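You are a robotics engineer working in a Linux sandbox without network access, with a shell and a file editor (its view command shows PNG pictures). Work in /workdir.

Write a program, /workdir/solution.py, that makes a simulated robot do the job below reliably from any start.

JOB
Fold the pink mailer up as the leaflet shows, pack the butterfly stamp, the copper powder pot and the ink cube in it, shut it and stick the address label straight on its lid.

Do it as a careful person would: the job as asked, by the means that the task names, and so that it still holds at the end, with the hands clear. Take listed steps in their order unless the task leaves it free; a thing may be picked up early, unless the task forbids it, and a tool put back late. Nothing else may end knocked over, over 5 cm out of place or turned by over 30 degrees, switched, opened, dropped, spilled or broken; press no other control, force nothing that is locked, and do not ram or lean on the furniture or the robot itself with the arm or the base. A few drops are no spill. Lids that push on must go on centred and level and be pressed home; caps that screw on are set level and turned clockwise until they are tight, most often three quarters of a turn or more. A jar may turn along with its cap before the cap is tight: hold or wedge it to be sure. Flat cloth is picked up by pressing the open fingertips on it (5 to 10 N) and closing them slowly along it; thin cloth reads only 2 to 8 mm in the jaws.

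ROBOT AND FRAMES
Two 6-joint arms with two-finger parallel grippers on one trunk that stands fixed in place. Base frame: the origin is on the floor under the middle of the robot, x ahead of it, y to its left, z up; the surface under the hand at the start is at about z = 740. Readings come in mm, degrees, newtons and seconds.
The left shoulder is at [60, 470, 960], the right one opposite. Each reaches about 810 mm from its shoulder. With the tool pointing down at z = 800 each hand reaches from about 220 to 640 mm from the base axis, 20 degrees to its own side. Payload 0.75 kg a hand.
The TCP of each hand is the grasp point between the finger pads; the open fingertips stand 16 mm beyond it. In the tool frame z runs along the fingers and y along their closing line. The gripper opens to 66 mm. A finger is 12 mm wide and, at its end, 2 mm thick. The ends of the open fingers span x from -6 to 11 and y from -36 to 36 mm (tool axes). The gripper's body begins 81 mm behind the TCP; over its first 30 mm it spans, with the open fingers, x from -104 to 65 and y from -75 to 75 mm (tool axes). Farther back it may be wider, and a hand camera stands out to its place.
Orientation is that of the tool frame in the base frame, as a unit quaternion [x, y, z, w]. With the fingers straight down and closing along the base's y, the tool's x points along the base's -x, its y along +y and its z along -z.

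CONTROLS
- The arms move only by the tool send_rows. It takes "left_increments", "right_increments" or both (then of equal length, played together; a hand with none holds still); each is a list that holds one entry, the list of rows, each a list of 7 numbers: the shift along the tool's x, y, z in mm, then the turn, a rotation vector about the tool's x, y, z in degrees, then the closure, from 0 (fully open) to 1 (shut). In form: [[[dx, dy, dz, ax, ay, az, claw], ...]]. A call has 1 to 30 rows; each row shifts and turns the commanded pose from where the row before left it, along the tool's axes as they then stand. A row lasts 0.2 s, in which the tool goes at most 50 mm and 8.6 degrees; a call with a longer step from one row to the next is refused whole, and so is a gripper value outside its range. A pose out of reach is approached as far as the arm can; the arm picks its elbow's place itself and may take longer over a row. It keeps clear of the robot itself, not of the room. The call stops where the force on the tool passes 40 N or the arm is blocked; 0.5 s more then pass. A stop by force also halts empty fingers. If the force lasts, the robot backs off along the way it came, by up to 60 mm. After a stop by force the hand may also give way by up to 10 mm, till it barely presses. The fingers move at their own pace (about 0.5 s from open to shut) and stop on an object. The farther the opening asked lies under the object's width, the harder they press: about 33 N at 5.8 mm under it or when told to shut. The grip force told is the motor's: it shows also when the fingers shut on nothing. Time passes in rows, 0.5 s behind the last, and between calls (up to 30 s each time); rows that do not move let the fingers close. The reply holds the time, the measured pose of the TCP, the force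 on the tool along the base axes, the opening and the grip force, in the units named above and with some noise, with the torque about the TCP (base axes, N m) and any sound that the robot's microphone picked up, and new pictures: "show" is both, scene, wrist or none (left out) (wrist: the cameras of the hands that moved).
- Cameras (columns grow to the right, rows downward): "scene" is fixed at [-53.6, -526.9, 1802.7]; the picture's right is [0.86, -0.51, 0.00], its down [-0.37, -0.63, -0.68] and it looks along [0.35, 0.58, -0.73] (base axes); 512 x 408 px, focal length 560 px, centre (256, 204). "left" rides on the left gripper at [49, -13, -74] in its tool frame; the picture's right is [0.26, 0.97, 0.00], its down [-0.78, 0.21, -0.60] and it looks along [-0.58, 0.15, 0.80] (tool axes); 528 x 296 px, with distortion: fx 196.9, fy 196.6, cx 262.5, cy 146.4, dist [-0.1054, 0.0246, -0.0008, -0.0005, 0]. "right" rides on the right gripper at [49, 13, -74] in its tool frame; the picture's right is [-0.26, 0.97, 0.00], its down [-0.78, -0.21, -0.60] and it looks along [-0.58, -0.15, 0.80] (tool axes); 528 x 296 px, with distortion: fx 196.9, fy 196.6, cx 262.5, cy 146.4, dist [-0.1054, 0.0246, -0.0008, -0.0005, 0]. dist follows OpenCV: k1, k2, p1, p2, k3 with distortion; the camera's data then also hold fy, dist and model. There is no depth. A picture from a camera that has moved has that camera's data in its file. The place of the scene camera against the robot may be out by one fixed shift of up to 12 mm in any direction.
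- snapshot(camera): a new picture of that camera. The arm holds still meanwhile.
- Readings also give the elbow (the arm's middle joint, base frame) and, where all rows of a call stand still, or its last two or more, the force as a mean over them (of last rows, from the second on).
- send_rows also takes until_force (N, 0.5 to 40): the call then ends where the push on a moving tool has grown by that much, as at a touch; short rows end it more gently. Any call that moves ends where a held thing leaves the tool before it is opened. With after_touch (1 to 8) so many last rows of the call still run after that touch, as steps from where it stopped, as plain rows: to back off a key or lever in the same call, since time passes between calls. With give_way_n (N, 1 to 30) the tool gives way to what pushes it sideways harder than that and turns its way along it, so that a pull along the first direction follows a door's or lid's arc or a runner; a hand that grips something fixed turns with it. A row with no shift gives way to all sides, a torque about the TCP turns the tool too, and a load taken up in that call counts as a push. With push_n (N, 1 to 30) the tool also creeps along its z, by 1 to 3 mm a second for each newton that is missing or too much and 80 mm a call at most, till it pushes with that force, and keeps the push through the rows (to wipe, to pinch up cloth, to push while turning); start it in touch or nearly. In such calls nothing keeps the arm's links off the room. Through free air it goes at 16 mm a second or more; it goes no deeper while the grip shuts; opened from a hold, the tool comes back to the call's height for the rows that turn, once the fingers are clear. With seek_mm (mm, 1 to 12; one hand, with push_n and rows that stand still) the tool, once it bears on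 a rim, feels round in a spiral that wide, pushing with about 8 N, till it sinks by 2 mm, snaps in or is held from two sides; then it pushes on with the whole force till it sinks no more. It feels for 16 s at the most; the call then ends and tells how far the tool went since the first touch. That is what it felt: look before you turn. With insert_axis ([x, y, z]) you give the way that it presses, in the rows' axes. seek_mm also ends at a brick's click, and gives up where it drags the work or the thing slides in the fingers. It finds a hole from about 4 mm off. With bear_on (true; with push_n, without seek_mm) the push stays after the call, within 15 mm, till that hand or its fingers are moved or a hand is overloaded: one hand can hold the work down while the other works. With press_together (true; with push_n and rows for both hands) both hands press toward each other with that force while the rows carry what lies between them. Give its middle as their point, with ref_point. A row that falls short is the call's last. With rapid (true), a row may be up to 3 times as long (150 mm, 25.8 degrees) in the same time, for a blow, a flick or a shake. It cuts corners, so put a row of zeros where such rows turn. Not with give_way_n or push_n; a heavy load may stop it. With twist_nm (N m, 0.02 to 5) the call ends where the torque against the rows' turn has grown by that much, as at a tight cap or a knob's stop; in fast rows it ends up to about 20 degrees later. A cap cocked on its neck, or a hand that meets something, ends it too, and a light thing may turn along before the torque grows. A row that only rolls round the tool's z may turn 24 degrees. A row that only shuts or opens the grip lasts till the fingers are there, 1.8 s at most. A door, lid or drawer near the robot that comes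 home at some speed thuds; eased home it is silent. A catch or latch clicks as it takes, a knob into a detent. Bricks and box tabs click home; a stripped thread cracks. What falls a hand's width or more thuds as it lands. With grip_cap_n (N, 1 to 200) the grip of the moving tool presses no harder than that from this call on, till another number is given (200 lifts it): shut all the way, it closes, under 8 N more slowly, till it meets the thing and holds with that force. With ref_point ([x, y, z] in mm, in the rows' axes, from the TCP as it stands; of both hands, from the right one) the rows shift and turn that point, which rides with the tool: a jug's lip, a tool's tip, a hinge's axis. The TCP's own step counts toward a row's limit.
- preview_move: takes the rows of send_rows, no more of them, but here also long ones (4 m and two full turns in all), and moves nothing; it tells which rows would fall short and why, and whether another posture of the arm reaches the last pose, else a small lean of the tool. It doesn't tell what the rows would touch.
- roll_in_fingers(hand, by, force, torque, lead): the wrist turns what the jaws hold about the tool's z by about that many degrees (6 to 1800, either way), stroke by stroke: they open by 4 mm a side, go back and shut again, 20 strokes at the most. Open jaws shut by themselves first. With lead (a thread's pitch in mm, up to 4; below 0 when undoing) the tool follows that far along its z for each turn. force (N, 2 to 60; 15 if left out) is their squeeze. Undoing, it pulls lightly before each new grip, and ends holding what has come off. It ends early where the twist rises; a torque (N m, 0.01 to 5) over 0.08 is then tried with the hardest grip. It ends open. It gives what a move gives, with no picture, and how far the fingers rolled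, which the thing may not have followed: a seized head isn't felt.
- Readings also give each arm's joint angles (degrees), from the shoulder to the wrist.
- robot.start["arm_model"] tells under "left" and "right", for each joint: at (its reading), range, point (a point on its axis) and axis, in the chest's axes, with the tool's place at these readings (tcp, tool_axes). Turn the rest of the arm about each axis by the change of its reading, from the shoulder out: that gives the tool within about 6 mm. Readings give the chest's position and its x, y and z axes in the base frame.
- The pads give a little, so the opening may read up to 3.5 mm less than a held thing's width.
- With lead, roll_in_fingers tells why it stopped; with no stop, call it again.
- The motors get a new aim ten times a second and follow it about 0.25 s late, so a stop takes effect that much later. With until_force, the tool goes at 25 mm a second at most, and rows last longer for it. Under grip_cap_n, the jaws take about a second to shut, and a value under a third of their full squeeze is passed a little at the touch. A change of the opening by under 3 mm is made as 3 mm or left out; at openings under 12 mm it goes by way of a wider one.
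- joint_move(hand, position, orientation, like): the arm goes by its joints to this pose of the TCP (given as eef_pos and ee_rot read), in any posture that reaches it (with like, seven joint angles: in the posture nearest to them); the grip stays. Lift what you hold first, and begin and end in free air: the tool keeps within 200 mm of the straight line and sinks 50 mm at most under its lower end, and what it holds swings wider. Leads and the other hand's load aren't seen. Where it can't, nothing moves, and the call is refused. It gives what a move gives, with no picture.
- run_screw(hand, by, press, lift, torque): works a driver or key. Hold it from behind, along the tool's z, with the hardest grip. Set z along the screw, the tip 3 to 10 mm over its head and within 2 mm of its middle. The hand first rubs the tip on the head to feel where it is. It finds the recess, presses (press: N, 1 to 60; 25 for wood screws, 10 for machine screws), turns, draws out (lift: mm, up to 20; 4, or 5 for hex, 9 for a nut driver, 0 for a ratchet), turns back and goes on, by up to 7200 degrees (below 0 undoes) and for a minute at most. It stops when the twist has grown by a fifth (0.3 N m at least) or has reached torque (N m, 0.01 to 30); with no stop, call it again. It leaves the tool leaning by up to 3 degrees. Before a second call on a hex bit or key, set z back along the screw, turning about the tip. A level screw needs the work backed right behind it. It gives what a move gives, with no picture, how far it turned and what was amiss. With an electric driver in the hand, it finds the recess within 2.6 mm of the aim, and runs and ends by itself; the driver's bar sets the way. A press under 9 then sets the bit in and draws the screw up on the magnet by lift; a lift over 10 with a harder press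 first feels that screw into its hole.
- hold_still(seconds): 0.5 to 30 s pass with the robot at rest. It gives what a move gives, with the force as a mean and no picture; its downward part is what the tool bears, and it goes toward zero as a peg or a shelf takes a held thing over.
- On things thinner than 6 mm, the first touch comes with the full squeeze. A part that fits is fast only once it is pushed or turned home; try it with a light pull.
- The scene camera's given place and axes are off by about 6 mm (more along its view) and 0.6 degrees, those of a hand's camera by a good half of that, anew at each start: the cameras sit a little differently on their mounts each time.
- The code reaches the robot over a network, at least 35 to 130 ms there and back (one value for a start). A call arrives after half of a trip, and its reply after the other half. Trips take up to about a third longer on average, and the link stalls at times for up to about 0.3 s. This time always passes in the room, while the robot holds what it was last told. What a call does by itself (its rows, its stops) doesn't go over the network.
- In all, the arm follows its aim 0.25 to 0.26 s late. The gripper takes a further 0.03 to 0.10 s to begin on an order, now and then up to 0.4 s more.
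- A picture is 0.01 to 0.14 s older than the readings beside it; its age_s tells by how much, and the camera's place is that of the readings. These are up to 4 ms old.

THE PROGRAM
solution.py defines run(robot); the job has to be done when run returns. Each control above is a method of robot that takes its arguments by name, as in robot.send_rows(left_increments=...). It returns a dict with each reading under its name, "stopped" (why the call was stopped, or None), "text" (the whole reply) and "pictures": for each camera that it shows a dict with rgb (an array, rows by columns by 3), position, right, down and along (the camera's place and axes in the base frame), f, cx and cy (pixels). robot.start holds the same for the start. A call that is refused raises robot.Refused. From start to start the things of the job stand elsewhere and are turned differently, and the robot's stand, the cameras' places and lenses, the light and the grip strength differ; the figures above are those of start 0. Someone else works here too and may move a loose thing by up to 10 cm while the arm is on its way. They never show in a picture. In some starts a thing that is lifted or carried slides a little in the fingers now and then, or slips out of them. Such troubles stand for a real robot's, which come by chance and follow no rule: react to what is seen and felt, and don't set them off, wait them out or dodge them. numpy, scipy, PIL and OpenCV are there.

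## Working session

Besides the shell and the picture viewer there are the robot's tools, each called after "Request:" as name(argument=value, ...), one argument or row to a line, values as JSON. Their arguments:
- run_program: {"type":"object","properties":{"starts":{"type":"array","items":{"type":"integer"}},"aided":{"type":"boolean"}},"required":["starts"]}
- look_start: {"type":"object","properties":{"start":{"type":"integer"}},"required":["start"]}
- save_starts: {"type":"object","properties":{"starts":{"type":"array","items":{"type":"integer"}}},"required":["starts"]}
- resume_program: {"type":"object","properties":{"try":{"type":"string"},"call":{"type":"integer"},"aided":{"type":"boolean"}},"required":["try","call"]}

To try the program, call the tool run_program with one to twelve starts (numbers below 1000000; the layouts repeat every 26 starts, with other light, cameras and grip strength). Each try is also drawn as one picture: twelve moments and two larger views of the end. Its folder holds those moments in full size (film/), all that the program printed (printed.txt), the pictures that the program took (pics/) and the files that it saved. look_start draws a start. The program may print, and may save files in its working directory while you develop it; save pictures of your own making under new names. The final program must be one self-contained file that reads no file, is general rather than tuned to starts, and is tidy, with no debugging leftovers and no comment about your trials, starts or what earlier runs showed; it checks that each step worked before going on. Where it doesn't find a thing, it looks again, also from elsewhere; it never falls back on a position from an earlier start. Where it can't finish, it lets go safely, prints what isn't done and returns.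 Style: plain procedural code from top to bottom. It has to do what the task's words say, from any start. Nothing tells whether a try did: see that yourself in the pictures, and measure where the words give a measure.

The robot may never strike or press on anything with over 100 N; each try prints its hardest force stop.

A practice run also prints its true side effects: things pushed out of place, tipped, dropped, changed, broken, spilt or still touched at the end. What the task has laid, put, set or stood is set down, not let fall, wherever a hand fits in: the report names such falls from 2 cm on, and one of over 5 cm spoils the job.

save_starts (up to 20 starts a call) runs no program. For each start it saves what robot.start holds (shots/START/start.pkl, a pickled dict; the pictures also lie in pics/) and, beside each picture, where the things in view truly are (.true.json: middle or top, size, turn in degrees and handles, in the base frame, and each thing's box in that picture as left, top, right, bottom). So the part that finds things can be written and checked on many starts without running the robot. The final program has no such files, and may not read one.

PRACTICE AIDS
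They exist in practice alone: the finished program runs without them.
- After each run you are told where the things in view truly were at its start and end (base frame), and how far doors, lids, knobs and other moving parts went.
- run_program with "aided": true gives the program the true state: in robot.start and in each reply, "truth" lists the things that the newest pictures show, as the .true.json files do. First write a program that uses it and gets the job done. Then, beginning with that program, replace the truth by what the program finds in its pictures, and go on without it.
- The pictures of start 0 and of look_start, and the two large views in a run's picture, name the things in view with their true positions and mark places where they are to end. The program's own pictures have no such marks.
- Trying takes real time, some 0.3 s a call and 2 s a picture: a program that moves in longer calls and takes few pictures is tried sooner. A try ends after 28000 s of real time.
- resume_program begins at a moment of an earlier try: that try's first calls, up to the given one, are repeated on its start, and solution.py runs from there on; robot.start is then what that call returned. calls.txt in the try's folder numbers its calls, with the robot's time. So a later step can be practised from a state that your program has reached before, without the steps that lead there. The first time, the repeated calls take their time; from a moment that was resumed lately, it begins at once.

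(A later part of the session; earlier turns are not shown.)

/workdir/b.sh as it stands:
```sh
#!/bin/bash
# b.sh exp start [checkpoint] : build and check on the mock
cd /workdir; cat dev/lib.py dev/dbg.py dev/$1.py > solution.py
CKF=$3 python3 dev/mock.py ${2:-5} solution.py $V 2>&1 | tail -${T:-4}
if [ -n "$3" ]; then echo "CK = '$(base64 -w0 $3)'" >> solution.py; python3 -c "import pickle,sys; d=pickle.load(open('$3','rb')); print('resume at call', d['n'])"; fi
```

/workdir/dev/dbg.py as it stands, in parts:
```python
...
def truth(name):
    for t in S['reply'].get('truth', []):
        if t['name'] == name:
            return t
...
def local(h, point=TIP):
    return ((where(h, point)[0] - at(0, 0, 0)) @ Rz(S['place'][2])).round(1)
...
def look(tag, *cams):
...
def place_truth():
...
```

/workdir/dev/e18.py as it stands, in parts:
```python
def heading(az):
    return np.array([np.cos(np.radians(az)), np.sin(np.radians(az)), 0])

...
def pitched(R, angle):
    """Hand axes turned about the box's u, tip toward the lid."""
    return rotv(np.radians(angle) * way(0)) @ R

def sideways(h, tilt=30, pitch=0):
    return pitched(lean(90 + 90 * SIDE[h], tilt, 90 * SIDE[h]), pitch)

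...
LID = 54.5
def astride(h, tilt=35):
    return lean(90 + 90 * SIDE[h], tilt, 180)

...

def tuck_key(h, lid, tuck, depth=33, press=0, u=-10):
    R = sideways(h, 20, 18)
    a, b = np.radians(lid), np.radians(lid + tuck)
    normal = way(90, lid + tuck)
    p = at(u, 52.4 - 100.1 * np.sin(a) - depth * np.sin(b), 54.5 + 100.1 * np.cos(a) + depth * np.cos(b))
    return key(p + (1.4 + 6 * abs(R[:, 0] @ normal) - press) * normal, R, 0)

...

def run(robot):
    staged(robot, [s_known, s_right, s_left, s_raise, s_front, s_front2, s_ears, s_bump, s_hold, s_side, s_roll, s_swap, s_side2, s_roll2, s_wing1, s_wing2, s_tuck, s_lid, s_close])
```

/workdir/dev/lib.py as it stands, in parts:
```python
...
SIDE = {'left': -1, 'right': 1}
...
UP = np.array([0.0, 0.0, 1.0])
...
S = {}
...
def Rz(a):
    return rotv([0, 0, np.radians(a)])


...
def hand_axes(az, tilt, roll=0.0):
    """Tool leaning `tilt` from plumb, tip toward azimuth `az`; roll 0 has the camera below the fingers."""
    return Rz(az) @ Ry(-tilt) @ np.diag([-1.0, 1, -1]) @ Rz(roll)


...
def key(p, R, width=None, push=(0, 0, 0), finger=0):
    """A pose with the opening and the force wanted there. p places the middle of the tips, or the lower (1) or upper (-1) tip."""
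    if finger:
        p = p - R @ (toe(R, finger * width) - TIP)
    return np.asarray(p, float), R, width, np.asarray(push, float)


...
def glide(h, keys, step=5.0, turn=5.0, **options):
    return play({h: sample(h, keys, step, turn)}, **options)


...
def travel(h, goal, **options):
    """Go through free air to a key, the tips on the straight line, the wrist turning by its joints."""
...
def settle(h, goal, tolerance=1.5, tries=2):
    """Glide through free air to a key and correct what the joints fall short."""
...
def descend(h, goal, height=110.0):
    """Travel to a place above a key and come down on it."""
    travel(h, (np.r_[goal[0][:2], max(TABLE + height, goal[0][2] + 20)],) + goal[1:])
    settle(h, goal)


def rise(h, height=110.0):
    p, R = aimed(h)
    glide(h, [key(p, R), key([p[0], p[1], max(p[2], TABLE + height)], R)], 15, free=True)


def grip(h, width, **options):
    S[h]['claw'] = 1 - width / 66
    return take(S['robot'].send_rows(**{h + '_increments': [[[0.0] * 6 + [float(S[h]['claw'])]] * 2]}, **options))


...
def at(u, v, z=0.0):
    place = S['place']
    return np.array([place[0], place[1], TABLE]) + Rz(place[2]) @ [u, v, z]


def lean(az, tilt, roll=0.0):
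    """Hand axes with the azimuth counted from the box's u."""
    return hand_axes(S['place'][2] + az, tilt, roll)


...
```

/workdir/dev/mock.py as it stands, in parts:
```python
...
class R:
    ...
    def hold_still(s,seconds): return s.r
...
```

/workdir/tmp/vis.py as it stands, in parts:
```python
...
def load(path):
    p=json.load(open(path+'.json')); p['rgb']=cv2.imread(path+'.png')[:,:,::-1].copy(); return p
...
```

View /workdir/tmp/m.png

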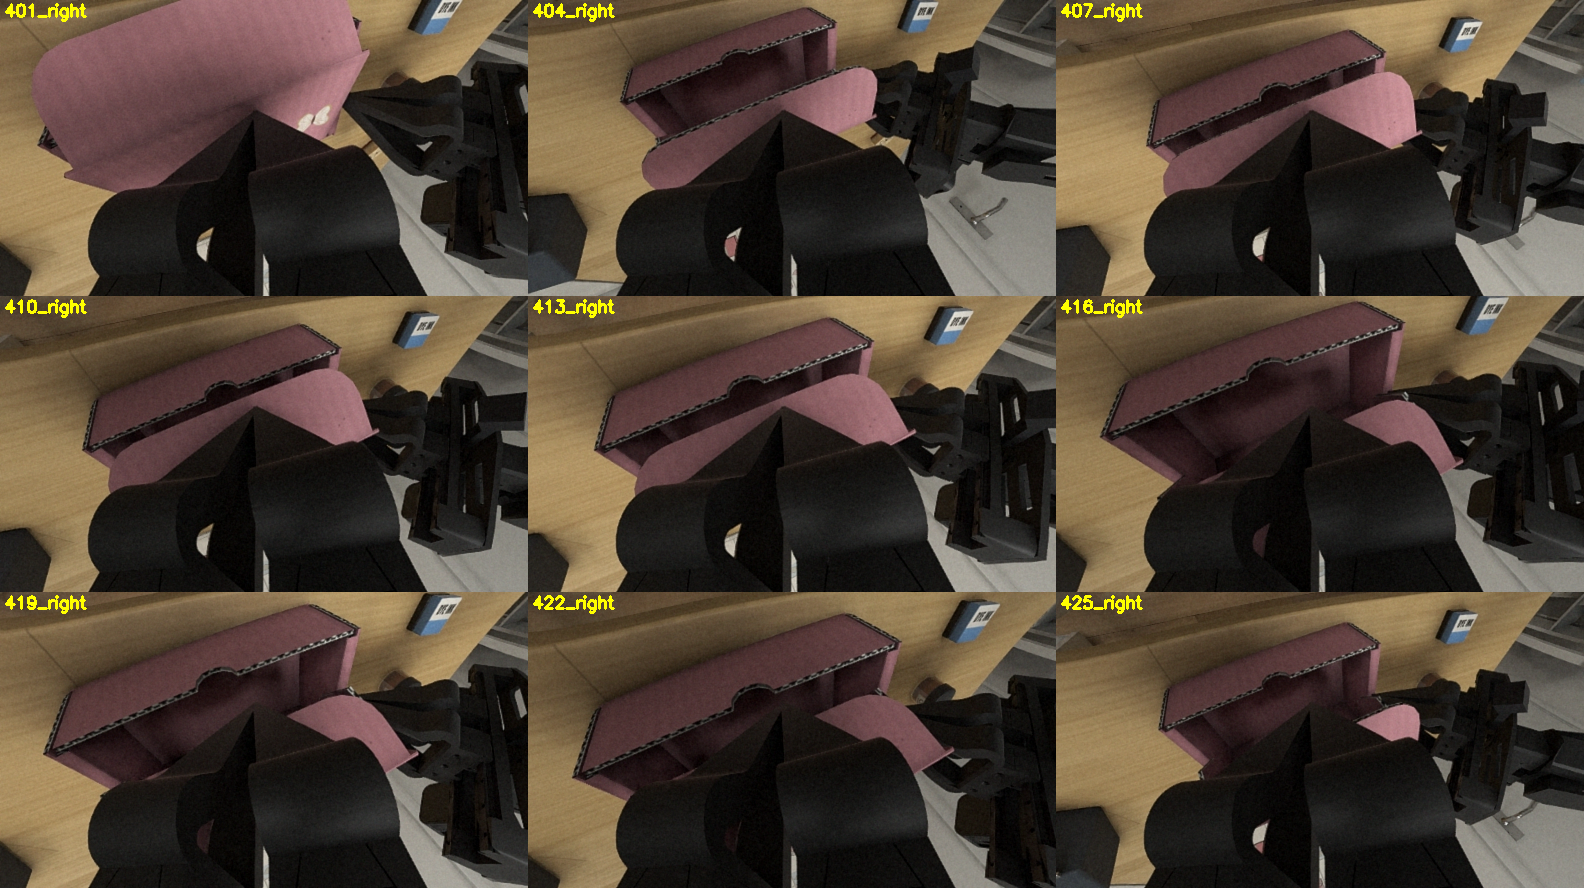

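```bash
cd /workdir
python3 - <<'E'
s=open('dev/e18.py').read()
i=s.index('def tuck_key'); j=s.index('def run(')
s=s[:i]+'''def on_lid(lid, r):
    a = np.radians(lid)
    return np.array([52.4 - r * np.sin(a) + 1.4 * np.cos(a), 54.5 + r * np.cos(a) + 1.4 * np.sin(a)])

def on_tuck(lid, tuck, depth):
    a, b = np.radians(lid), np.radians(lid + tuck)
    return np.array([52.4 - 100.1 * np.sin(a) - depth * np.sin(b) + 1.4 * np.cos(b), 54.5 + 100.1 * np.cos(a) + depth * np.cos(b) + 1.4 * np.sin(b)])

def vee(h, front, back, lead=(0, 0), tilt=20, down=0):
    d = back - front
    return key(at(-6, *((front + back) / 2 + lead + [0, 6 * np.sin(np.radians(tilt))])), pitched(astride(h, tilt), np.degrees(np.arctan2(d[1], d[0]))), np.linalg.norm(d), -down * UP)

SPAN = np.array([np.cos(np.radians(28)), np.sin(np.radians(28))])

def s_lid():
    h = 'right'
    R = sideways('left', 35)
    descend('left', key(at(-86, 5, 68), R, 0), 130); glide('left', [key(at(-86, 5, 56), R), key(at(-86, 5, 56), R, 0, -20 * UP)], 3)
    look('pinned', 'scene', 'left'); place_truth()
    def lean_on(a):
        return key(at(-6, *on_lid(a, 86)), pitched(astride(h, np.interp(a, (0, 60), (35, 20))), np.interp(a, (0, 70), (0, 28))), 0)
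    descend(h, lean_on(-12), 220)
    glide(h, [lean_on(a) for a in range(0, 81, 10)], 7); look(' lid %s' % local(h), 'scene', h)
    glide(h, [lean_on(a) for a in (65, 50, 36)] + [vee(h, np.array([-20, 146]), np.array([-20, 146]) + 10 * SPAN), vee(h, on_tuck(38, 50, 33), on_tuck(38, 50, 33) + 40 * SPAN)], 8); look(' back %s' % local(h), 'scene', h)

def s_close():
    h = 'right'
    def fold(lid, tuck, depth, lead):
        return vee(h, on_tuck(lid, tuck, depth), on_tuck(lid, tuck, depth) + 40 * SPAN, lead)
    def both(lid, tuck, depth, lead):
        return vee(h, on_tuck(lid, tuck, depth), on_lid(lid, 76), lead)
    for part in ([fold(48, 55, 33, (0, -2)), fold(55, 64, 33, (1, -3)), fold(56, 80, 33, (4, -3))], [both(55, 98, 32, (7, -2)), both(55, 109, 31, (9, -2))], [both(65, 108, 30, (9, -3))], [both(76, 106, 25, (9, -4))]):
        glide(h, part, 4); look(' lid %s %s' % (local(h), S['reply'][h + '_wrist_force']), 'scene', h)
    glide(h, [vee(h, on_lid(78, 80) - 60 * SPAN, on_lid(78, 80), (0, -4))], 2); look(' open', 'scene', h)
    glide(h, [vee(h, on_lid(90, 82) - 60 * SPAN, on_lid(90, 82), (0, -2))], 3); look(' down %s' % local(h), 'scene', h)
    for f in (8, 16):
        glide(h, [vee(h, on_lid(90, 82) - 60 * SPAN, on_lid(90, 82), down=f)], 3); look(' pressed %s' % local(h), 'scene', h)
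    rise(h, 130); rise('left', 130); look('shut', 'scene', 'left', 'right')
    S['robot'].hold_still(seconds=10); look('later', 'scene', 'left', 'right')

'''+s[j:]
open('dev/e18.py','w').write(s)
E
T=13 ./b.sh e18 5 runs/054_start5/ck_s_tuck.pkl
```

```text
    ~~~~~~^^^^^^^^^^^^^^^^^^^^^^^^^^^^^^^^^^^^^^^^^^^^^^^^^^^^^^^^^^^^^^^^^^^^^^^^^^^^^^^^^^^^^^^^^^^^^^^^^^^^^^^^^^^^^^^^^^^^^^^^^^^^^^^^^^^^^^^^^^^^^^^^^^^^^^^^^^^^^^^^^^^^^^^^^^^
  File "solution.py", line 628, in staged
    f()
    ~^^
  File "solution.py", line 959, in s_close
    glide(h, part, 4); look(' lid %s %s' % (local(h), S['reply'][h + '_wrist_force']), 'scene', h)
    ~~~~~^^^^^^^^^^^^
  File "solution.py", line 244, in glide
    return play({h: sample(h, keys, step, turn)}, **options)
                    ~~~~~~^^^^^^^^^^^^^^^^^^^^^
  File "solution.py", line 171, in sample
    raise Failed('the %s hand cannot reach %s %s' % (h, np.round(ps[i]), np.degrees(q).round()))
sol.Failed: the right hand cannot reach [357.  28. 817.] [ 65.  34.  95. -49.  21. 175.]
resume at call 341
```

```bash
cd /workdir && for t in 5 10 14; do sed -i "s/def vee(h, front, back, lead=(0, 0), tilt=[0-9]*/def vee(h, front, back, lead=(0, 0), tilt=$t/" dev/e18.py; echo tilt $t; T=30 ./b.sh e18 5 runs/054_start5/ck_s_tuck.pkl | grep -v '^ ' | cut -c1-150 | tail -14; done
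```

```text
tilt 5
CLOSE 3 left {'left wing': 2} ['s_lid']
CLOSE 5 right {'lid': -3, 'tuck': -3} ['settle', 'descend', 's_lid']
CLOSE 6 right {'lid': -5, 'tuck': -4} ['settle', 'descend', 's_lid']
CLOSE 7 right {'tuck': -9} ['s_lid']
calls 10 pics 10 t 620
Traceback (most recent call last):
sol.Failed: the right hand cannot reach [357.  28. 815.] [ 69.  40.  81. -42.  44. 175.]
resume at call 341
tilt 10
CLOSE 3 left {'left wing': 2} ['s_lid']
CLOSE 5 right {'lid': -3, 'tuck': -3} ['settle', 'descend', 's_lid']
CLOSE 6 right {'lid': -5, 'tuck': -4} ['settle', 'descend', 's_lid']
CLOSE 7 right {'tuck': -9} ['s_lid']
calls 10 pics 10 t 620
Traceback (most recent call last):
sol.Failed: the right hand cannot reach [357.  28. 816.] [ 68.  38.  86. -43.  36. 175.]
resume at call 341
tilt 14
CLOSE 3 left {'left wing': 2} ['s_lid']
CLOSE 5 right {'lid': -3, 'tuck': -3} ['settle', 'descend', 's_lid']
CLOSE 6 right {'lid': -5, 'tuck': -4} ['settle', 'descend', 's_lid']
CLOSE 7 right {'tuck': -9} ['s_lid']
CLOSE 8 right {'tuck': -1} ['s_lid']
calls 10 pics 10 t 620
Traceback (most recent call last):
sol.Failed: the right hand cannot reach [357.  28. 816.] [ 66.  36.  90. -45.  30. 175.]
resume at call 341
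```

```bash
cd /workdir && python3 - <<'E'
s=open('dev/e18.py').read()
import re
s=re.sub(r'tilt=14, down=0', 'tilt=15, down=0', s)
s=s.replace("return key(at(-6, *((front","return key(at(0, *((front").replace("pitched(astride(h, tilt), np.degrees","pitched(lean(90 + 90 * SIDE[h], tilt, 0), np.degrees")
s=s.replace("key(at(-6, *on_lid(a, 86)), pitched(astride(h, np.interp(a, (0, 60), (35, 20))),","key(at(0, *on_lid(a, 86)), pitched(lean(90 + 90 * SIDE[h], np.interp(a, (0, 60), (35, 15)), 0),")
open('dev/e18.py','w').write(s)
E
T=30 ./b.sh e18 5 runs/054_start5/ck_s_tuck.pkl | grep -v '^ ' | cut -c1-150 | tail -24
```

```text
CLOSE 3 left {'left wing': 2} ['s_lid']
CLOSE 6 right {'lid': -1, 'tuck': 0} ['settle', 'descend', 's_lid']
CLOSE 7 right {'lid': -3, 'tuck': -2} ['settle', 'descend', 's_lid']
CLOSE 8 right {'tuck': -7} ['s_lid']
CLOSE 9 right {'tuck': 2} ['s_lid']
calls 19 pics 28 t 644
resume at call 341
```

Request:
resume_program(
  try="054_start5",
  call=341,
  aided=true,
)

```text
start 5: the program ran to its end; ended at 660 s after 49 calls; force stops 0; side effects: none; picture: runs/057_start5/film.png
truly, at the start (base frame, mm): pink mailer middle [389.0, 17.0, 741.0], turned -90.0 degrees; butterfly stamp middle [602.0, 315.0, 752.0], turned -46.0 degrees; pink mailer inside top [393.0, 17.0, 743.0], turned -90.0 degrees; copper powder pot middle [434.0, 269.0, 758.0], turned 44.0 degrees; ink cube middle [339.0, 267.0, 750.0], turned 86.0 degrees; address label middle [443.0, -284.0, 815.0], turned -119.0 degrees; pink mailer left inner wall middle [388.0, 190.0, 741.0], turned to 0.0 degrees (shut 90.0, open 0.0); pink mailer left wall top middle [388.0, 161.0, 741.0], turned to -0.0 degrees (shut 90.0, open 0.0); pink mailer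 left outer wall middle [388.0, 132.0, 741.0], turned to -0.0 degrees (shut 90.0, open 0.0); pink mailer left back ear middle [465.0, 124.0, 741.0], turned to 0.0 degrees (shut 90.0, open 0.0); pink mailer left front ear middle [312.0, 123.0, 741.0], turned to -0.0 degrees (shut 90.0, open 0.0); pink mailer front wall middle [311.0, 16.0, 741.0], turned to 0.0 degrees (shut 90.0, open 0.0); pink mailer right front ear middle [313.0, -91.0, 741.0], turned to -0.0 degrees (shut 90.0, open 0.0); pink mailer left lid wing middle [543.0, 114.0, 741.0], turned to 0.0 degrees (shut 90.0, open 0.0); pink mailer right outer wall middle [390.0, -98.0, 741.0], turned to -0.0 degrees (shut 90.0, open 0.0); pink mailer right wall top middle [390.0, -128.0, 741.0], turned to -0.0 degrees (shut 90.0, open 0.0)
truly, at the end (base frame, mm): pink mailer middle [378.0, 27.0, 741.0], turned -83.0 degrees; butterfly stamp middle [602.0, 315.0, 752.0], turned -46.0 degrees; pink mailer inside top [382.0, 27.0, 743.0], turned -83.0 degrees; copper powder pot middle [434.0, 269.0, 758.0], turned 44.0 degrees; ink cube middle [339.0, 267.0, 750.0], turned 86.0 degrees; address label middle [443.0, -284.0, 815.0], turned -119.0 degrees; pink mailer left wall top middle [368.0, 111.0, 794.0], turned to 91.0 degrees (shut 90.0, open 0.0); pink mailer left lid wing middle [370.0, 99.0, 774.0], turned to 103.3 degrees (shut 90.0, open 0.0); pink mailer left outer wall middle [368.0, 115.0, 768.0], turned to 89.5 degrees (shut 90.0, open 0.0); pink mailer left inner wall middle [369.0, 107.0, 769.0], turned to 88.3 degrees (shut 90.0, open 0.0); pink mailer lid middle [378.0, 27.0, 792.0], turned to 91.3 degrees (shut 90.0, open 0.0); pink mailer left front ear middle [339.0, 108.0, 767.0], turned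 to 89.4 degrees (shut 90.0, open 0.0); pink mailer front wall middle [326.0, 21.0, 768.0], turned to 89.2 degrees (shut 90.0, open 0.0); pink mailer tuck flap middle [329.0, 21.0, 767.0], turned to 88.2 degrees (shut 90.0, open 0.0); pink mailer right wall top middle [388.0, -58.0, 794.0], turned to 94.4 degrees (shut 90.0, open 0.0); pink mailer back wall middle [428.0, 32.0, 768.0], turned to 91.2 degrees (shut 90.0, open 0.0)
truly, parts that move: pink mailer left inner wall turns from 90 (shut) to 0 (open) degrees: 0 at the start, 0 to 88.3 on the way, 88.3 at the end; pink mailer left wall top turns from 90 (shut) to 0 (open) degrees: -0 at the start, -0 to 91 on the way, 91 at the end; pink mailer left outer wall turns from 90 (shut) to 0 (open) degrees: -0 at the start, -0 to 89.5 on the way, 89.5 at the end; pink mailer left back ear turns from 90 (shut) to 0 (open) degrees: 0 at the start, 0 to 0 on the way, 0 at the end; pink mailer left front ear turns from 90 (shut) to 0 (open) degrees: -0 at the start, -0 to 89.4 on the way, 89.4 at the end; pink mailer front wall turns from 90 (shut) to 0 (open) degrees: 0 at the start, 0 to 89.5 on the way, 89.2 at the end; pink mailer right front ear turns from 90 (shut) to 0 (open) degrees: -0 at the start, -0 to -0 on the way, -0 at the end; pink mailer left lid wing turns from 90 (shut) to 0 (open) degrees: 0 at the start, 0 to 103.6 on the way, 103.3 at the end
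[604s] pinned [378.0, 26.0, 742.0] y-83.0 t0 Ltop=91 Lout=90 Lin=88 Lwing=104 tuck=54 lid=1 B=90 F=90 Rwing=95 Rtop=94 Lfe=89
[618s]  lid [ -1.8 -30.6  77.9] [377.0, 27.0, 742.0] y-84.0 t0 Ltop=91 Lwing=103 tuck=54 Lout=89 Lin=88 lid=75 Lfe=89 F=90 Rwing=95 Rtop=94
[622s]  back [ -0.8 -25.6 146.7] [377.0, 27.0, 742.0] y-84.0 t0 Ltop=91 Lwing=103 tuck=54 Lout=90 Lin=88 Lfe=89 lid=39 B=91 Rwing=95 F=90
== s_lid done, call 357
[626s]  lid [ -3.1 -35.6 101. ] [-7.5, -10.6, 3.0] [377.0, 27.0, 742.0] y-84.0 t0 Ltop=91 tuck=82 Lwing=103 Lout=90 Lin=88 Lfe=89 lid=54 F=90 Rwing=95 B=91
[628s]  lid [ -4.7 -20.   96.4] [2.7, 9.4, -0.1] [378.0, 27.0, 742.0] y-84.0 t0 tuck=114 Ltop=91 Lwing=103 Lout=89 Lin=88 lid=53 Lfe=89 F=90 Rwing=95 Rtop=94
[630s]  lid [ -4.5 -24.6  81.7] [-1.6, 1.7, 5.1] [378.0, 27.0, 742.0] y-83.0 t0 tuck=114 Ltop=91 Lwing=103 Lout=89 Lin=88 lid=64 Lfe=89 F=90 Rwing=95 Rtop=94
[632s]  lid [ -5.2 -27.1  69.5] [-2.2, -0.5, 5.9] [378.0, 27.0, 742.0] y-83.0 t0 tuck=116 Ltop=91 Lwing=103 Lout=89 Lin=88 lid=73 F=90 Lfe=89 Rwing=95 Rtop=94
[636s]  open [378.0, 27.0, 741.0] y-83.0 t0 Ltop=91 tuck=101 Lwing=103 Lout=90 Lin=88 F=89 Lfe=89 lid=75 Rwing=95 Rtop=94
[638s]  down [ -2.  -54.   49.2] [378.0, 27.0, 741.0] y-83.0 t0 Ltop=91 tuck=95 F=89 Lwing=103 Lout=90 Lin=88 Lfe=89 lid=84 Rwing=95 Rtop=94
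[639s]  pressed [  2.  -59.   39.5] [378.0, 27.0, 741.0] y-83.0 t0 Ltop=91 F=89 tuck=88 Lout=90 Lwing=103 Lin=88 Lfe=89 lid=91 Rwing=95 Rtop=94
[641s]  pressed [  2.5 -59.2  38.8] [378.0, 27.0, 741.0] y-83.0 t0 Ltop=91 F=89 tuck=88 Lout=89 Lwing=103 Lin=88 Lfe=89 lid=91 Rwing=95 Rtop=94
[649s] shut [378.0, 27.0, 741.0] y-83.0 t0 Ltop=91 Lwing=103 Lout=90 Lin=88 lid=91 Lfe=89 F=89 tuck=88 Rtop=94 Rwing=95 B=91
[649s] later [378.0, 27.0, 741.0] y-83.0 t0 Ltop=91 Lwing=103 Lout=90 Lin=88 lid=91 Lfe=89 F=89 tuck=88 Rtop=94 B=91
== s_close done, call 390
```

```bash
cd /workdir
python3 -c "
import json
for s in (5,0):
  for t in json.load(open(f'shots/{s}/pics/000_scene.true.json'))['things']:
    if 'pink mailer ' not in t['name'] or 'inside' in t['name'] or t['name'].endswith('lid'): print(t)
"; python3 -c "
from PIL import Image
im=Image.open('/workdir/runs/057_start5/film.png'); print(im.size)
w,h=im.size; im.crop((0,int(h*0.58),w,h)).save('/workdir/tmp/m.png')"
```

```text
{'name': 'pink mailer', 'centre': [389.0, 17.0, 741.0], 'size': [176.0, 103.0, 3.0], 'yaw': -90.0, 'tilt': 0, 'foot_top_z': [740.0, 743.0], 'box': [223, 218, 289, 286]}
{'name': 'butterfly stamp', 'centre': [602.0, 315.0, 752.0], 'size': [50.0, 40.0, 24.0], 'yaw': -46.0, 'tilt': 0, 'foot_top_z': [740.0, 764.0], 'box': [294, 145, 317, 163]}
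{'name': 'pink mailer inside', 'top': [393.0, 17.0, 743.0], 'size': [132.0, 76.0], 'yaw': -90.0}
{'name': 'copper powder pot', 'centre': [434.0, 269.0, 758.0], 'size': [44.0, 44.0, 36.0], 'yaw': 44.0, 'tilt': 0, 'foot_top_z': [740.0, 776.0], 'box': [240, 161, 257, 182]}
{'name': 'ink cube', 'centre': [339.0, 267.0, 750.0], 'size': [36.0, 36.0, 21.0], 'yaw': 86.0, 'tilt': 0, 'foot_top_z': [740.0, 761.0], 'box': [205, 172, 221, 188]}
{'name': 'address label', 'centre': [443.0, -284.0, 815.0], 'size': [70.0, 90.0, 0.0], 'yaw': -119.0, 'tilt': 0, 'foot_top_z': [814.0, 816.0], 'box': [300, 324, 361, 375]}
{'name': 'pink mailer', 'centre': [328.0, 163.0, 741.0], 'size': [176.0, 103.0, 3.0], 'yaw': -86.0, 'tilt': 0, 'foot_top_z': [740.0, 743.0], 'box': [207, 229, 278, 298]}
{'name': 'butterfly stamp', 'centre': [546.0, 392.0, 752.0], 'size': [50.0, 40.0, 24.0], 'yaw': 32.0, 'tilt': 0, 'foot_top_z': [740.0, 764.0]}
{'name': 'pink mailer inside', 'top': [332.0, 163.0, 743.0], 'size': [132.0, 76.0], 'yaw': -86.0}
{'name': 'copper powder pot', 'centre': [277.0, 418.0, 758.0], 'size': [44.0, 44.0, 36.0], 'yaw': -10.0, 'tilt': 0, 'foot_top_z': [740.0, 776.0], 'box': [169, 187, 187, 207]}
{'name': 'ink cube', 'centre': [353.0, 412.0, 750.0], 'size': [36.0, 36.0, 21.0], 'yaw': 131.0, 'tilt': 0, 'foot_top_z': [740.0, 761.0], 'box': [197, 182, 215, 199]}
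{'name': 'address label', 'centre': [466.0, -140.0, 815.0], 'size': [70.0, 90.0, 0.0], 'yaw': -53.0, 'tilt': 0, 'foot_top_z': [814.0, 816.0], 'box': [357, 292, 401, 339]}
(1280, 1000)
```

View /workdir/tmp/m.png

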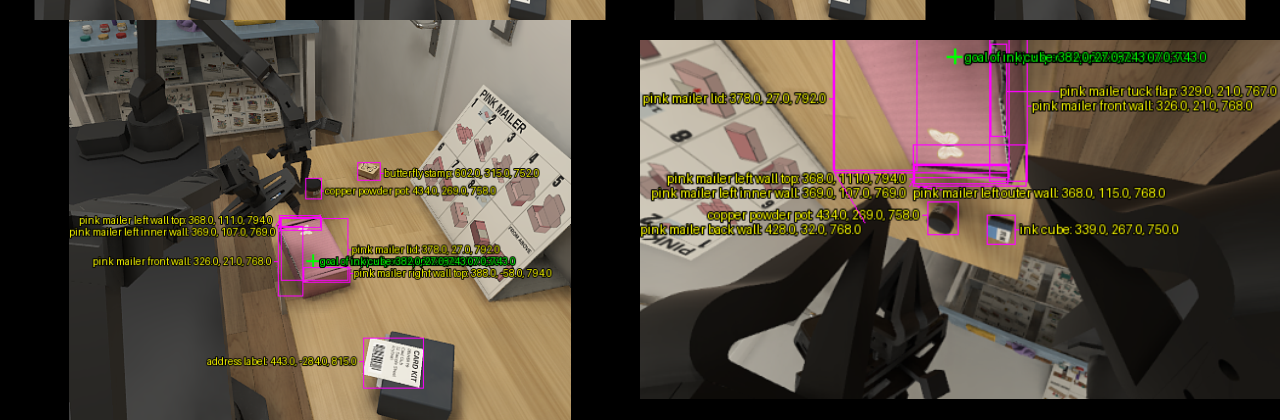

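```bash
cd /workdir && python3 -c "
import json, glob, numpy as np
for s in range(26):
  T={}
  for f in glob.glob(f'shots/{s}/pics/*.true.json'):
    for t in json.load(open(f))['things']: T[t['name']]=t
  g=lambda n:(lambda t:'%4.0f %4.0f %4.0f'%(t['centre'][0],t['centre'][1],t['yaw']) if t else '      -       ')(T.get(n))
  l=T.get('address label'); e=''
  if l:
    a=np.radians(l['yaw']+90); e='edge %4.0f %4.0f az %3.0f railx %3.0f'%(l['centre'][0]-33*np.cos(a),l['centre'][1]-33*np.sin(a),(l['yaw']+270)%360-180,l['centre'][0]-178*np.cos(a))
  print('%2d'%s,'box',g('pink mailer'),'| st',g('butterfly stamp'),'| pot',g('copper powder pot')[:9],'| cube',g('ink cube'),'| lab',g('address label'),e)
"
```

```text
 0 box  328  163  -86 | st  546  392   32 | pot  277  418 | cube  353  412  131 | lab  466 -140  -53 edge  440 -160 az  37 railx 324
 1 box  357  -11  -63 | st  574  283   64 | pot  419  319 | cube  307  289   61 | lab  432 -408  -91 edge  399 -407 az  -1 railx 254
 2 box  354  160 -115 | st  561  366 -155 | pot  362  470 | cube  326  383   35 | lab  344 -286  -90 edge  311 -286 az   0 railx 166
 3 box  334   90 -117 | st  308  331    8 | pot  473  387 | cube  511  316 -158 | lab  561 -263  -81 edge  528 -268 az   9 railx 385
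 4 box  389   39  -69 | st  601  392   26 | pot  349  332 | cube  505  496   10 | lab  425 -275  -61 edge  396 -291 az  29 railx 269
 5 box  389   17  -90 | st  602  315  -46 | pot  434  269 | cube  339  267   86 | lab  443 -284 -119 edge  414 -268 az -29 railx 287
 6 box  362  -18  -76 | st  448  296 -160 | pot  429  412 | cube  312  316 -143 | lab  393 -330  -79 edge  361 -336 az  11 railx 218
 7 box  360   17  120 | st  434  386  -65 | pot  304  289 | cube  406  283   16 | lab  497 -285  -89 edge  464 -286 az   1 railx 319
 8 box  292  -75  -89 | st  440  152  -25 | pot  488  248 | cube  299  207 -150 | lab  441 -305 -112 edge  410 -293 az -22 railx 276
 9 box  362   10 -125 | st  284  213  -16 | pot  428  344 | cube  426  271   23 | lab  463 -254 -120 edge  434 -238 az -30 railx 309
10 box  316  -63  -88 | st  586  356  -90 | pot  471  275 | cube  518  415   48 | lab  407 -310 -114 edge  377 -297 az -24 railx 244
11 box  346   -3  -83 | st  357  434  -20 | pot  487  203 | cube  504  373  -10 | lab  486 -287  -86 edge  453 -289 az   4 railx 308
12 box  393  -30  -83 | st  516  293  -97 | pot  411  291 | cube  626  372   13 | lab  594 -343 -129 edge  568 -322 az -39 railx 456
13 box  365   93 -110 | st  443  388 -125 | pot  535  223 | cube  344  403 -111 | lab  472 -217 -102 edge  440 -210 az -12 railx 298
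14 box  333  -14  -76 | st  352  253   50 | pot  432  247 | cube  522  238  -45 | lab  514 -321 -128 edge  488 -301 az -38 railx 374
15 box  421   45   79 | st  502  407  -88 | pot  574  299 | cube  477  340  164 | lab  346 -294  -66 edge  316 -307 az  24 railx 183
16 box  285  -89  -92 | st  455  141 -155 | pot  325  283 | cube  526  238  178 | lab  413 -360 -123 edge  385 -342 az -33 railx 264
17 box  403  100  -71 | st  487  354  -22 | pot  536  500 | cube  600  364  102 | lab  403 -245  -74 edge  371 -254 az  16 railx 232
18 box  341   54  -76 | st  546  306   96 | pot  276  349 | cube  347  440  133 | lab  376 -312  -88 edge  343 -313 az   2 railx 198
19 box  303  123 -113 | st  346  401  148 | pot  551  281 | cube  292  492  126 | lab  429 -179  -91 edge  396 -178 az  -1 railx 251
20 box  323    1 -108 | st  508  224   14 | pot  314  324 | cube  510  157 -155 | lab  414 -374  -90 edge  381 -374 az   0 railx 236
21 box  343   31  -78 | st  629  341   94 | pot  465  287 | cube  377  374   95 | lab  509 -224 -108 edge  478 -214 az -18 railx 340
22 box  332   89 -122 | st  531  355   36 | pot  339  298 | cube  413  411  118 | lab  361 -252  -82 edge  328 -257 az   8 railx 185
23 box  332  -33 -118 | st  455  206   76 | pot  380  243 | cube  293  287  -74 | lab  508 -315  -87 edge  475 -317 az   3 railx 330
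24 box  360   85 -100 | st  550  427   30 | pot  325  487 | cube  522  275 -141 | lab  497 -205 -122 edge  469 -188 az -32 railx 346
25 box  395  111  -91 | st  514  367    3 | pot  324  429 | cube  441  399   68 | lab  551 -149  -95 edge  518 -146 az  -5 railx 374
```

View /workdir/tmp/layouts.png

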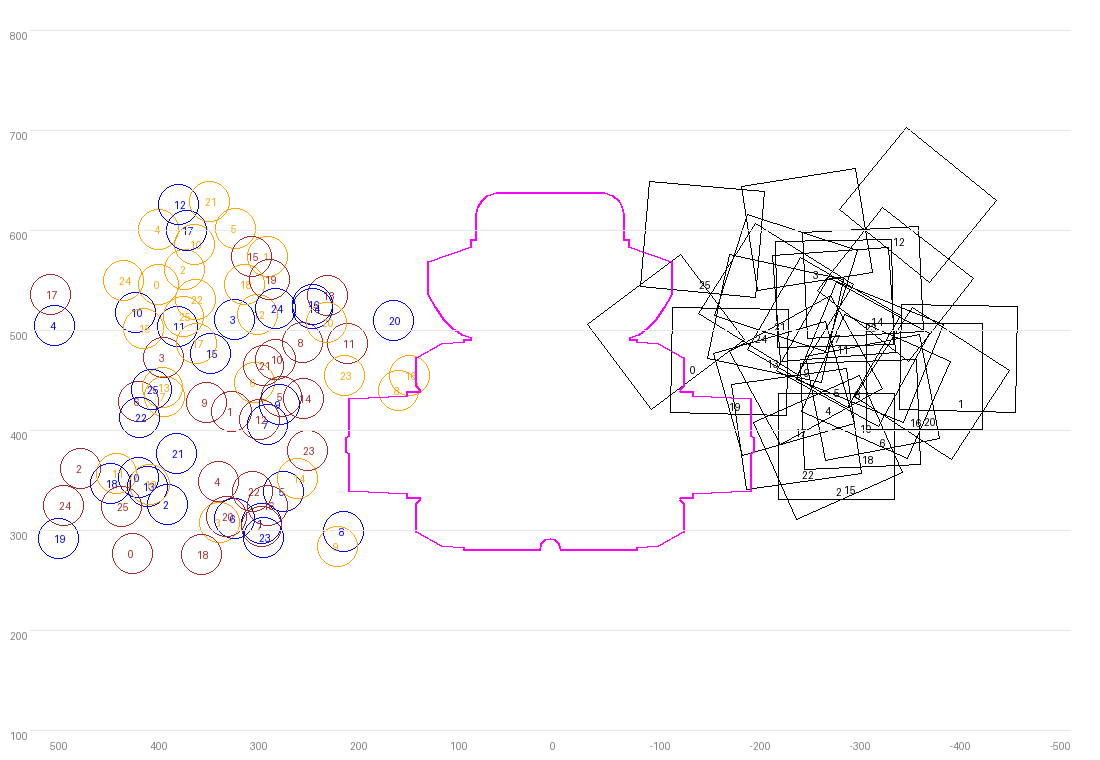

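```bash
cd /workdir && python3 - <<'E'
s=open('dev/e18.py').read()
j=s.index('def run(')
s=s[:j]+'''def show_label(tag, *cams):
    look(None, *cams)
    print('[%.0fs]' % S['reply']['t'], tag, {k: v for k, v in (truth('address label') or {}).items() if k not in ('name', 'box')}, S['right']['width'], S['reply']['right_wrist_force'])

def s_pick():
    h = 'right'
    travel('left', key(at(-120, -20, 130), sideways('left', 30), 66))
    look(None, 'scene'); t = truth('address label')
    c, az = np.array(t['centre']) + [0.6, -2, 0], t['yaw'] + 90
    R = hand_axes(az, 45, 90)
    def low(y, z, w):
        return key(c + y * heading(az) + z * UP, R, w, finger=1)
    rise(h, 170); travel(h, low(-66, 70, 40)); settle(h, low(-62, -12, 40)); show_label('before', 'scene', h)
    glide(h, [low(-36, -12, 40)], 4); show_label('under', 'scene', h)
    glide(h, [low(-33, -6, 25), low(-32, 0, 8)], 2); grip(h, 0); show_label('pinched', 'scene', h)
    glide(h, [low(-30, 20, 0)], 3); show_label('lifted', 'scene', h)
    glide(h, [low(-35, 45, 0)], 3); show_label('lifted', 'scene', h)
    glide(h, [low(-60, 80, 0)], 4); show_label('off', 'scene', h)
    travel(h, key(at(22, -33, 130), lean(90, 45, 90), 0)); show_label('over', 'scene', h, 'left')

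'''+s[j:].replace('s_close]','s_close, s_pick]')
open('dev/e18.py','w').write(s)
E
T=30 ./b.sh e18 5 runs/057_start5/ck_s_close.pkl | grep -v '^ ' | cut -c1-150 | tail -24
```

```text
CLOSE 5 right {'feeder': 2} ['s_pick']
CLOSE 6 right {'feeder': 3} ['s_pick']
CLOSE 7 right {'feeder': 10} ['grip', 's_pick']
CLOSE 8 right {'feeder': 10} ['s_pick']
calls 11 pics 16 t 675
resume at call 390
```

Request:
resume_program(
  try="057_start5",
  call=390,
  aided=true,
)

```text
start 5: the program ran to its end; ended at 694 s after 28 calls; force stops 0; side effects: kit label is still touched; picture: runs/058_start5/film.png
truly, at the start (base frame, mm): pink mailer middle [389.0, 17.0, 741.0], turned -90.0 degrees; butterfly stamp middle [602.0, 315.0, 752.0], turned -46.0 degrees; pink mailer inside top [393.0, 17.0, 743.0], turned -90.0 degrees; copper powder pot middle [434.0, 269.0, 758.0], turned 44.0 degrees; ink cube middle [339.0, 267.0, 750.0], turned 86.0 degrees; address label middle [443.0, -284.0, 815.0], turned -119.0 degrees; pink mailer left inner wall middle [388.0, 190.0, 741.0], turned to 0.0 degrees (shut 90.0, open 0.0); pink mailer left wall top middle [388.0, 161.0, 741.0], turned to -0.0 degrees (shut 90.0, open 0.0); pink mailer left outer wall middle [388.0, 132.0, 741.0], turned to -0.0 degrees (shut 90.0, open 0.0); pink mailer left back ear middle [465.0, 124.0, 741.0], turned to 0.0 degrees (shut 90.0, open 0.0); pink mailer left front ear middle [312.0, 123.0, 741.0], turned to -0.0 degrees (shut 90.0, open 0.0); pink mailer front wall middle [311.0, 16.0, 741.0], turned to 0.0 degrees (shut 90.0, open 0.0); pink mailer right front ear middle [313.0, -91.0, 741.0], turned to -0.0 degrees (shut 90.0, open 0.0); pink mailer left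 lid wing middle [543.0, 114.0, 741.0], turned to 0.0 degrees (shut 90.0, open 0.0); pink mailer right outer wall middle [390.0, -98.0, 741.0], turned to -0.0 degrees (shut 90.0, open 0.0); pink mailer right wall top middle [390.0, -128.0, 741.0], turned to -0.0 degrees (shut 90.0, open 0.0)
truly, at the end (base frame, mm): butterfly stamp middle [602.0, 315.0, 752.0], turned -46.0 degrees; pink mailer inside top [382.0, 27.0, 743.0], turned -83.0 degrees; copper powder pot middle [434.0, 269.0, 758.0], turned 44.0 degrees; ink cube middle [339.0, 267.0, 750.0], turned 86.0 degrees; address label middle [364.0, 3.0, 847.0], turned -83.0 degrees; pink mailer lid middle [378.0, 27.0, 792.0], turned to 91.3 degrees (shut 90.0, open 0.0); pink mailer left wall top middle [368.0, 111.0, 794.0], turned to 91.0 degrees (shut 90.0, open 0.0); pink mailer right wall top middle [388.0, -58.0, 794.0], turned to 94.4 degrees (shut 90.0, open 0.0); pink mailer front wall middle [326.0, 21.0, 768.0], turned to 89.2 degrees (shut 90.0, open 0.0); pink mailer tuck flap middle [329.0, 21.0, 767.0], turned to 88.2 degrees (shut 90.0, open 0.0); pink mailer left outer wall middle [368.0, 115.0, 768.0], turned to 89.5 degrees (shut 90.0, open 0.0); pink mailer left lid wing middle [370.0, 99.0, 774.0], turned to 103.3 degrees (shut 90.0, open 0.0); pink mailer right lid wing middle [387.0, -48.0, 773.0], turned to 94.6 degrees (shut 90.0, open 0.0); pink mailer right inner wall middle [387.0, -54.0, 768.0], turned to 84.9 degrees (shut 90.0, open 0.0); pink mailer right outer wall middle [388.0, -61.0, 768.0], turned to 89.5 degrees (shut 90.0, open 0.0); pink mailer back wall middle [428.0, 32.0, 768.0], turned to 91.2 degrees (shut 90.0, open 0.0)
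truly, parts that move: pink mailer left inner wall turns from 90 (shut) to 0 (open) degrees: 0 at the start, 0 to 88.3 on the way, 88.3 at the end; pink mailer left wall top turns from 90 (shut) to 0 (open) degrees: -0 at the start, -0 to 91 on the way, 91 at the end; pink mailer left outer wall turns from 90 (shut) to 0 (open) degrees: -0 at the start, -0 to 89.5 on the way, 89.5 at the end; pink mailer left back ear turns from 90 (shut) to 0 (open) degrees: 0 at the start, 0 to 0 on the way, 0 at the end; pink mailer left front ear turns from 90 (shut) to 0 (open) degrees: -0 at the start, -0 to -0 on the way, -0 at the end; pink mailer front wall turns from 90 (shut) to 0 (open) degrees: 0 at the start, 0 to 89.5 on the way, 89.2 at the end; pink mailer right front ear turns from 90 (shut) to 0 (open) degrees: -0 at the start, -0 to 89.4 on the way, 89.4 at the end; pink mailer left lid wing turns from 90 (shut) to 0 (open) degrees: 0 at the start, 0 to 103.6 on the way, 103.3 at the end
[673s] before {'centre': [443.0, -284.0, 815.0], 'size': [70.0, 90.0, 0.0], 'yaw': -119.0, 'tilt': 0, 'foot_top_z': [814.0, 816.0]} 39.4 [-5.5, -5.1, 2.2]
[676s] under {'centre': [443.0, -284.0, 815.0], 'size': [70.0, 90.0, 0.0], 'yaw': -119.0, 'tilt': 0, 'foot_top_z': [814.0, 816.0]} 39.4 [-6.1, -4.8, 4.2]
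[683s] pinched {'centre': [447.0, -286.0, 826.0], 'size': [70.0, 90.0, 0.0], 'yaw': -119.0, 'tilt': 0, 'foot_top_z': [815.0, 836.0]} 0.4 [2.8, -4.2, 4.2]
[685s] lifted {'centre': [442.0, -281.0, 829.0], 'size': [70.0, 90.0, 0.0], 'yaw': -118.0, 'tilt': 13, 'foot_top_z': [815.0, 844.0]} 0.4 [0.0, -2.3, -7.1]
[688s] lifted {'centre': [434.0, -276.0, 842.0], 'size': [70.0, 90.0, 0.0], 'yaw': -119.0, 'tilt': 36, 'foot_top_z': [815.0, 869.0]} 0.4 [0.3, -1.5, -6.9]
[691s] off {'centre': [407.0, -261.0, 871.0], 'size': [70.0, 90.0, 0.0], 'yaw': -118.0, 'tilt': 51, 'foot_top_z': [836.0, 905.0]} 0.4 [0.3, -0.9, -6.5]
[694s] over {'centre': [364.0, 3.0, 847.0], 'size': [70.0, 90.0, 0.0], 'yaw': -83.0, 'tilt': 51, 'foot_top_z': [812.0, 881.0]} 0.4 [-2.6, -11.4, 2.0]
== s_pick done, call 418
```

```bash
cd /workdir && python3 - <<'E'
from PIL import Image
import glob
r=sorted(glob.glob('runs/058_start5/pics/*_right.png'))[-7:]; l=sorted(glob.glob('runs/058_start5/pics/*_left.png'))[-1:]; s=sorted(glob.glob('runs/058_start5/pics/*_scene.png'))[-7:]
W=Image.new('RGB',(528*3,296*3+260))
for i,f in enumerate(r+l): W.paste(Image.open(f),(528*(i%3),296*(i//3)))
for i,f in enumerate(s[1:6]): W.paste(Image.open(f).crop((250,270,410,400)).resize((316,257),Image.LANCZOS),(316*i,296*3))
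W.save('tmp/m.png')
E
```

```text
(no output)
```

View /workdir/tmp/m.png

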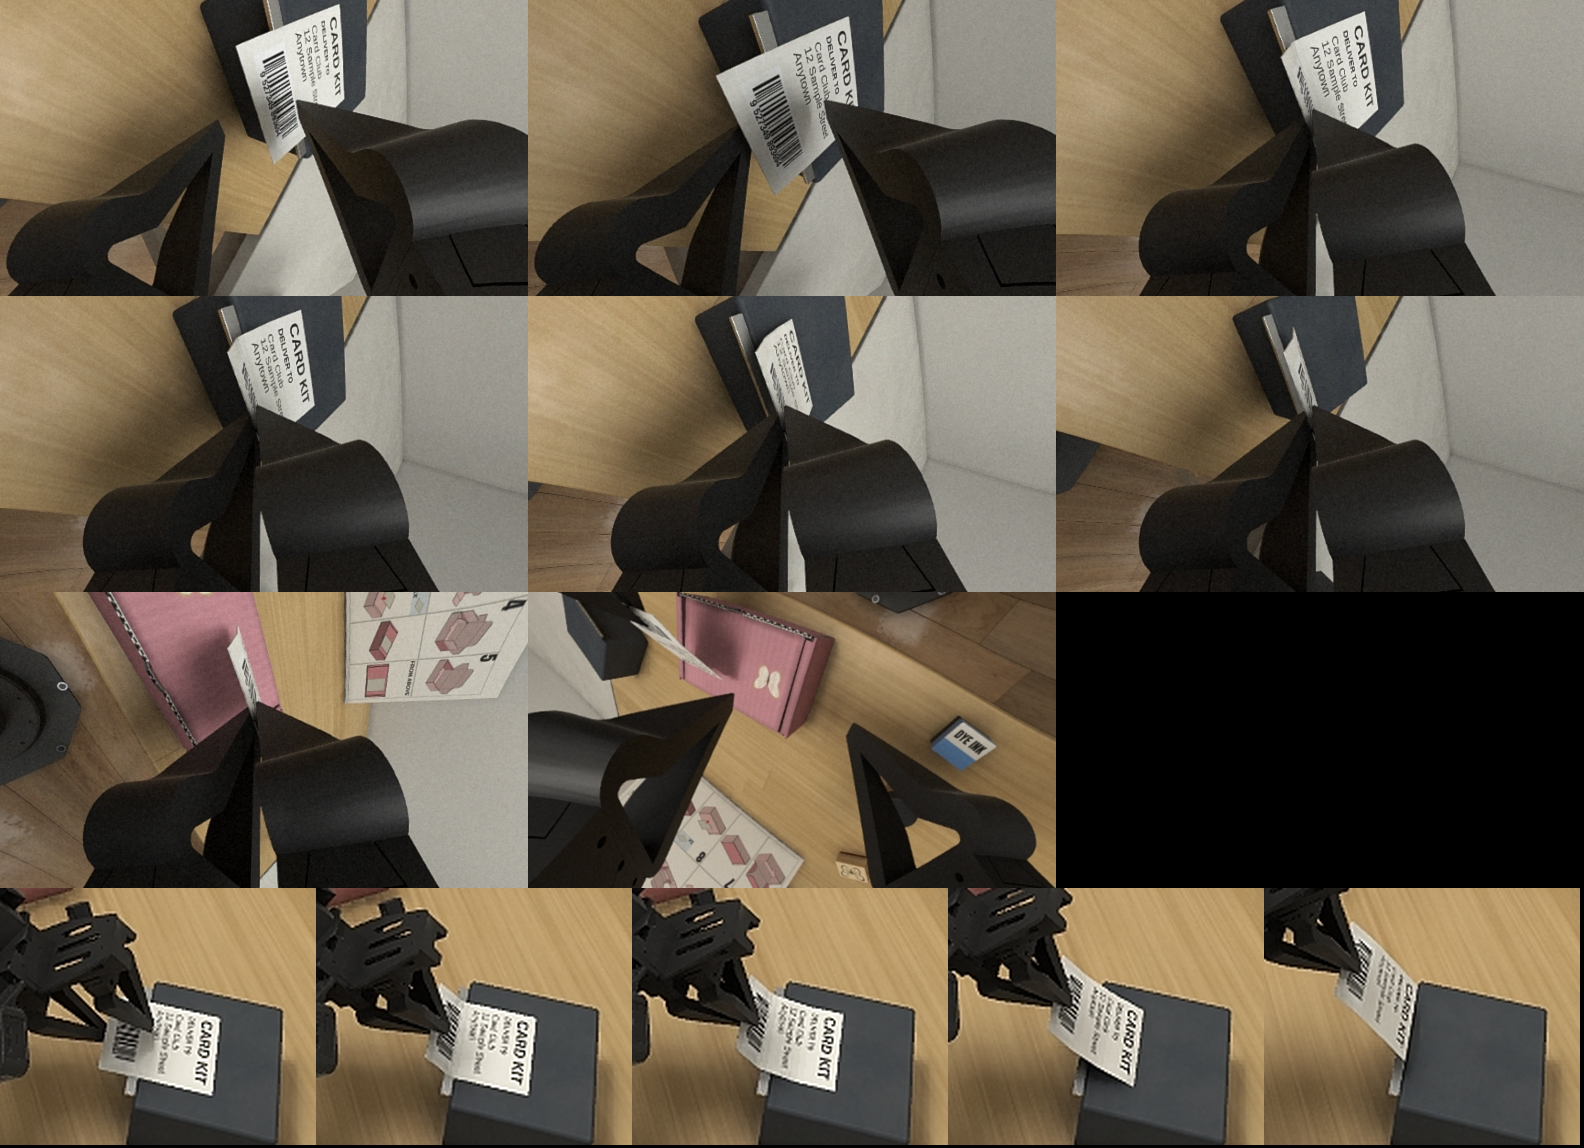

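```bash
cd /workdir
python3 - <<'E'
s=open('dev/e18.py').read()
j=s.index('def run(')
s=s[:j]+'''def s_stick():
    h, o = 'right', 'left'
    def loc():
        t = truth('address label')
        return t and ((np.array(t['centre']) + [0.6, -2, 0] - at(0, 0, 0)) @ Rz(S['place'][2])).round(1)
    def hold(a, r, w=0, back=0):
        R = lean(90, np.interp(a, (5, 52), (58, 45)), 90)
        return key(at(22, 47 - r * np.cos(np.radians(a)) - back, 55.5 + r * np.sin(np.radians(a))), R, w, finger=1 if w else 0)
    travel(o, key(at(-70, 35, 110), sideways(o, 30), 66))
    p = hold(52, 74); settle(h, key(p[0] + 8 * UP, p[1])); show_label('above %s' % local(h), 'scene', h, o); print(loc())
    for part in ([(52, 74), (48, 73.8)], [(40, 73.5), (30, 73)], [(20, 72.5), (12, 72)], [(6, 72)]):
        glide(h, [hold(*k) for k in part], 3); show_label('laying %s' % local(h), 'scene', h, o); print(loc())
    R = sideways(o, 30)
    glide(o, [key(at(22, 35, 75), R, 0)], 15, free=True); glide(o, [key(at(22, 35, 56), R), key(at(22, 35, 56), R, 0, -4 * UP)], 3); show_label('pressed', 'scene', h, o); print(loc())
    glide(h, [hold(6, 72, 16)], 2); show_label('opened', 'scene', h, o); print(loc())
    glide(h, [hold(4, 72, 16, 12)], 2); show_label('out', 'scene', h, o); print(loc())
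    glide(h, [hold(4, 72, 16, 30)], 2); show_label('out', 'scene', h, o); print(loc())
    rise(h, 130); rise(o, 100); show_label('free', 'scene', h, o); print(loc())

'''+s[j:].replace('s_pick]','s_pick, s_stick]')
s=s.replace("if k not in ('name', 'box')}","if k not in ('name', 'box', 'size')}")
open('dev/e18.py','w').write(s)
E
T=30 ./b.sh e18 5 runs/058_start5/ck_s_pick.pkl | grep -v '^ ' | cut -c1-150 | tail -24
```

```text
CLOSE 1 left {'tuck': -12} ['travel', 's_stick']
CLOSE 8 left {'lid': -6, 'tuck': -20, 'left wing': -18} ['s_stick']
CLOSE 9 left {'lid': -10, 'tuck': -25, 'left wing': -23} ['s_stick']
CLOSE 12 right {'platform': -1} ['s_stick']
CLOSE 13 right {'platform': -1} ['rise', 's_stick']
CLOSE 14 left {'lid': -6, 'tuck': -26, 'left wing': -20} ['rise', 's_stick']
calls 14 pics 30 t 722
resume at call 418
```

```bash
cd /workdir && sed -i 's/hold(4, 72, 16, 30)/hold(6, 72, 16, 24)/; s/^def s_stick():/def s_stick():\n    S["fold"].update(lid=90, tuck=90)/' dev/e18.py && T=30 ./b.sh e18 5 runs/058_start5/ck_s_pick.pkl | grep -v '^ ' | cut -c1-150 | tail -24
```

```text
CLOSE 12 right {'platform': 5} ['s_stick']
CLOSE 13 right {'platform': 5} ['rise', 's_stick']
calls 14 pics 30 t 722
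resume at call 418
```

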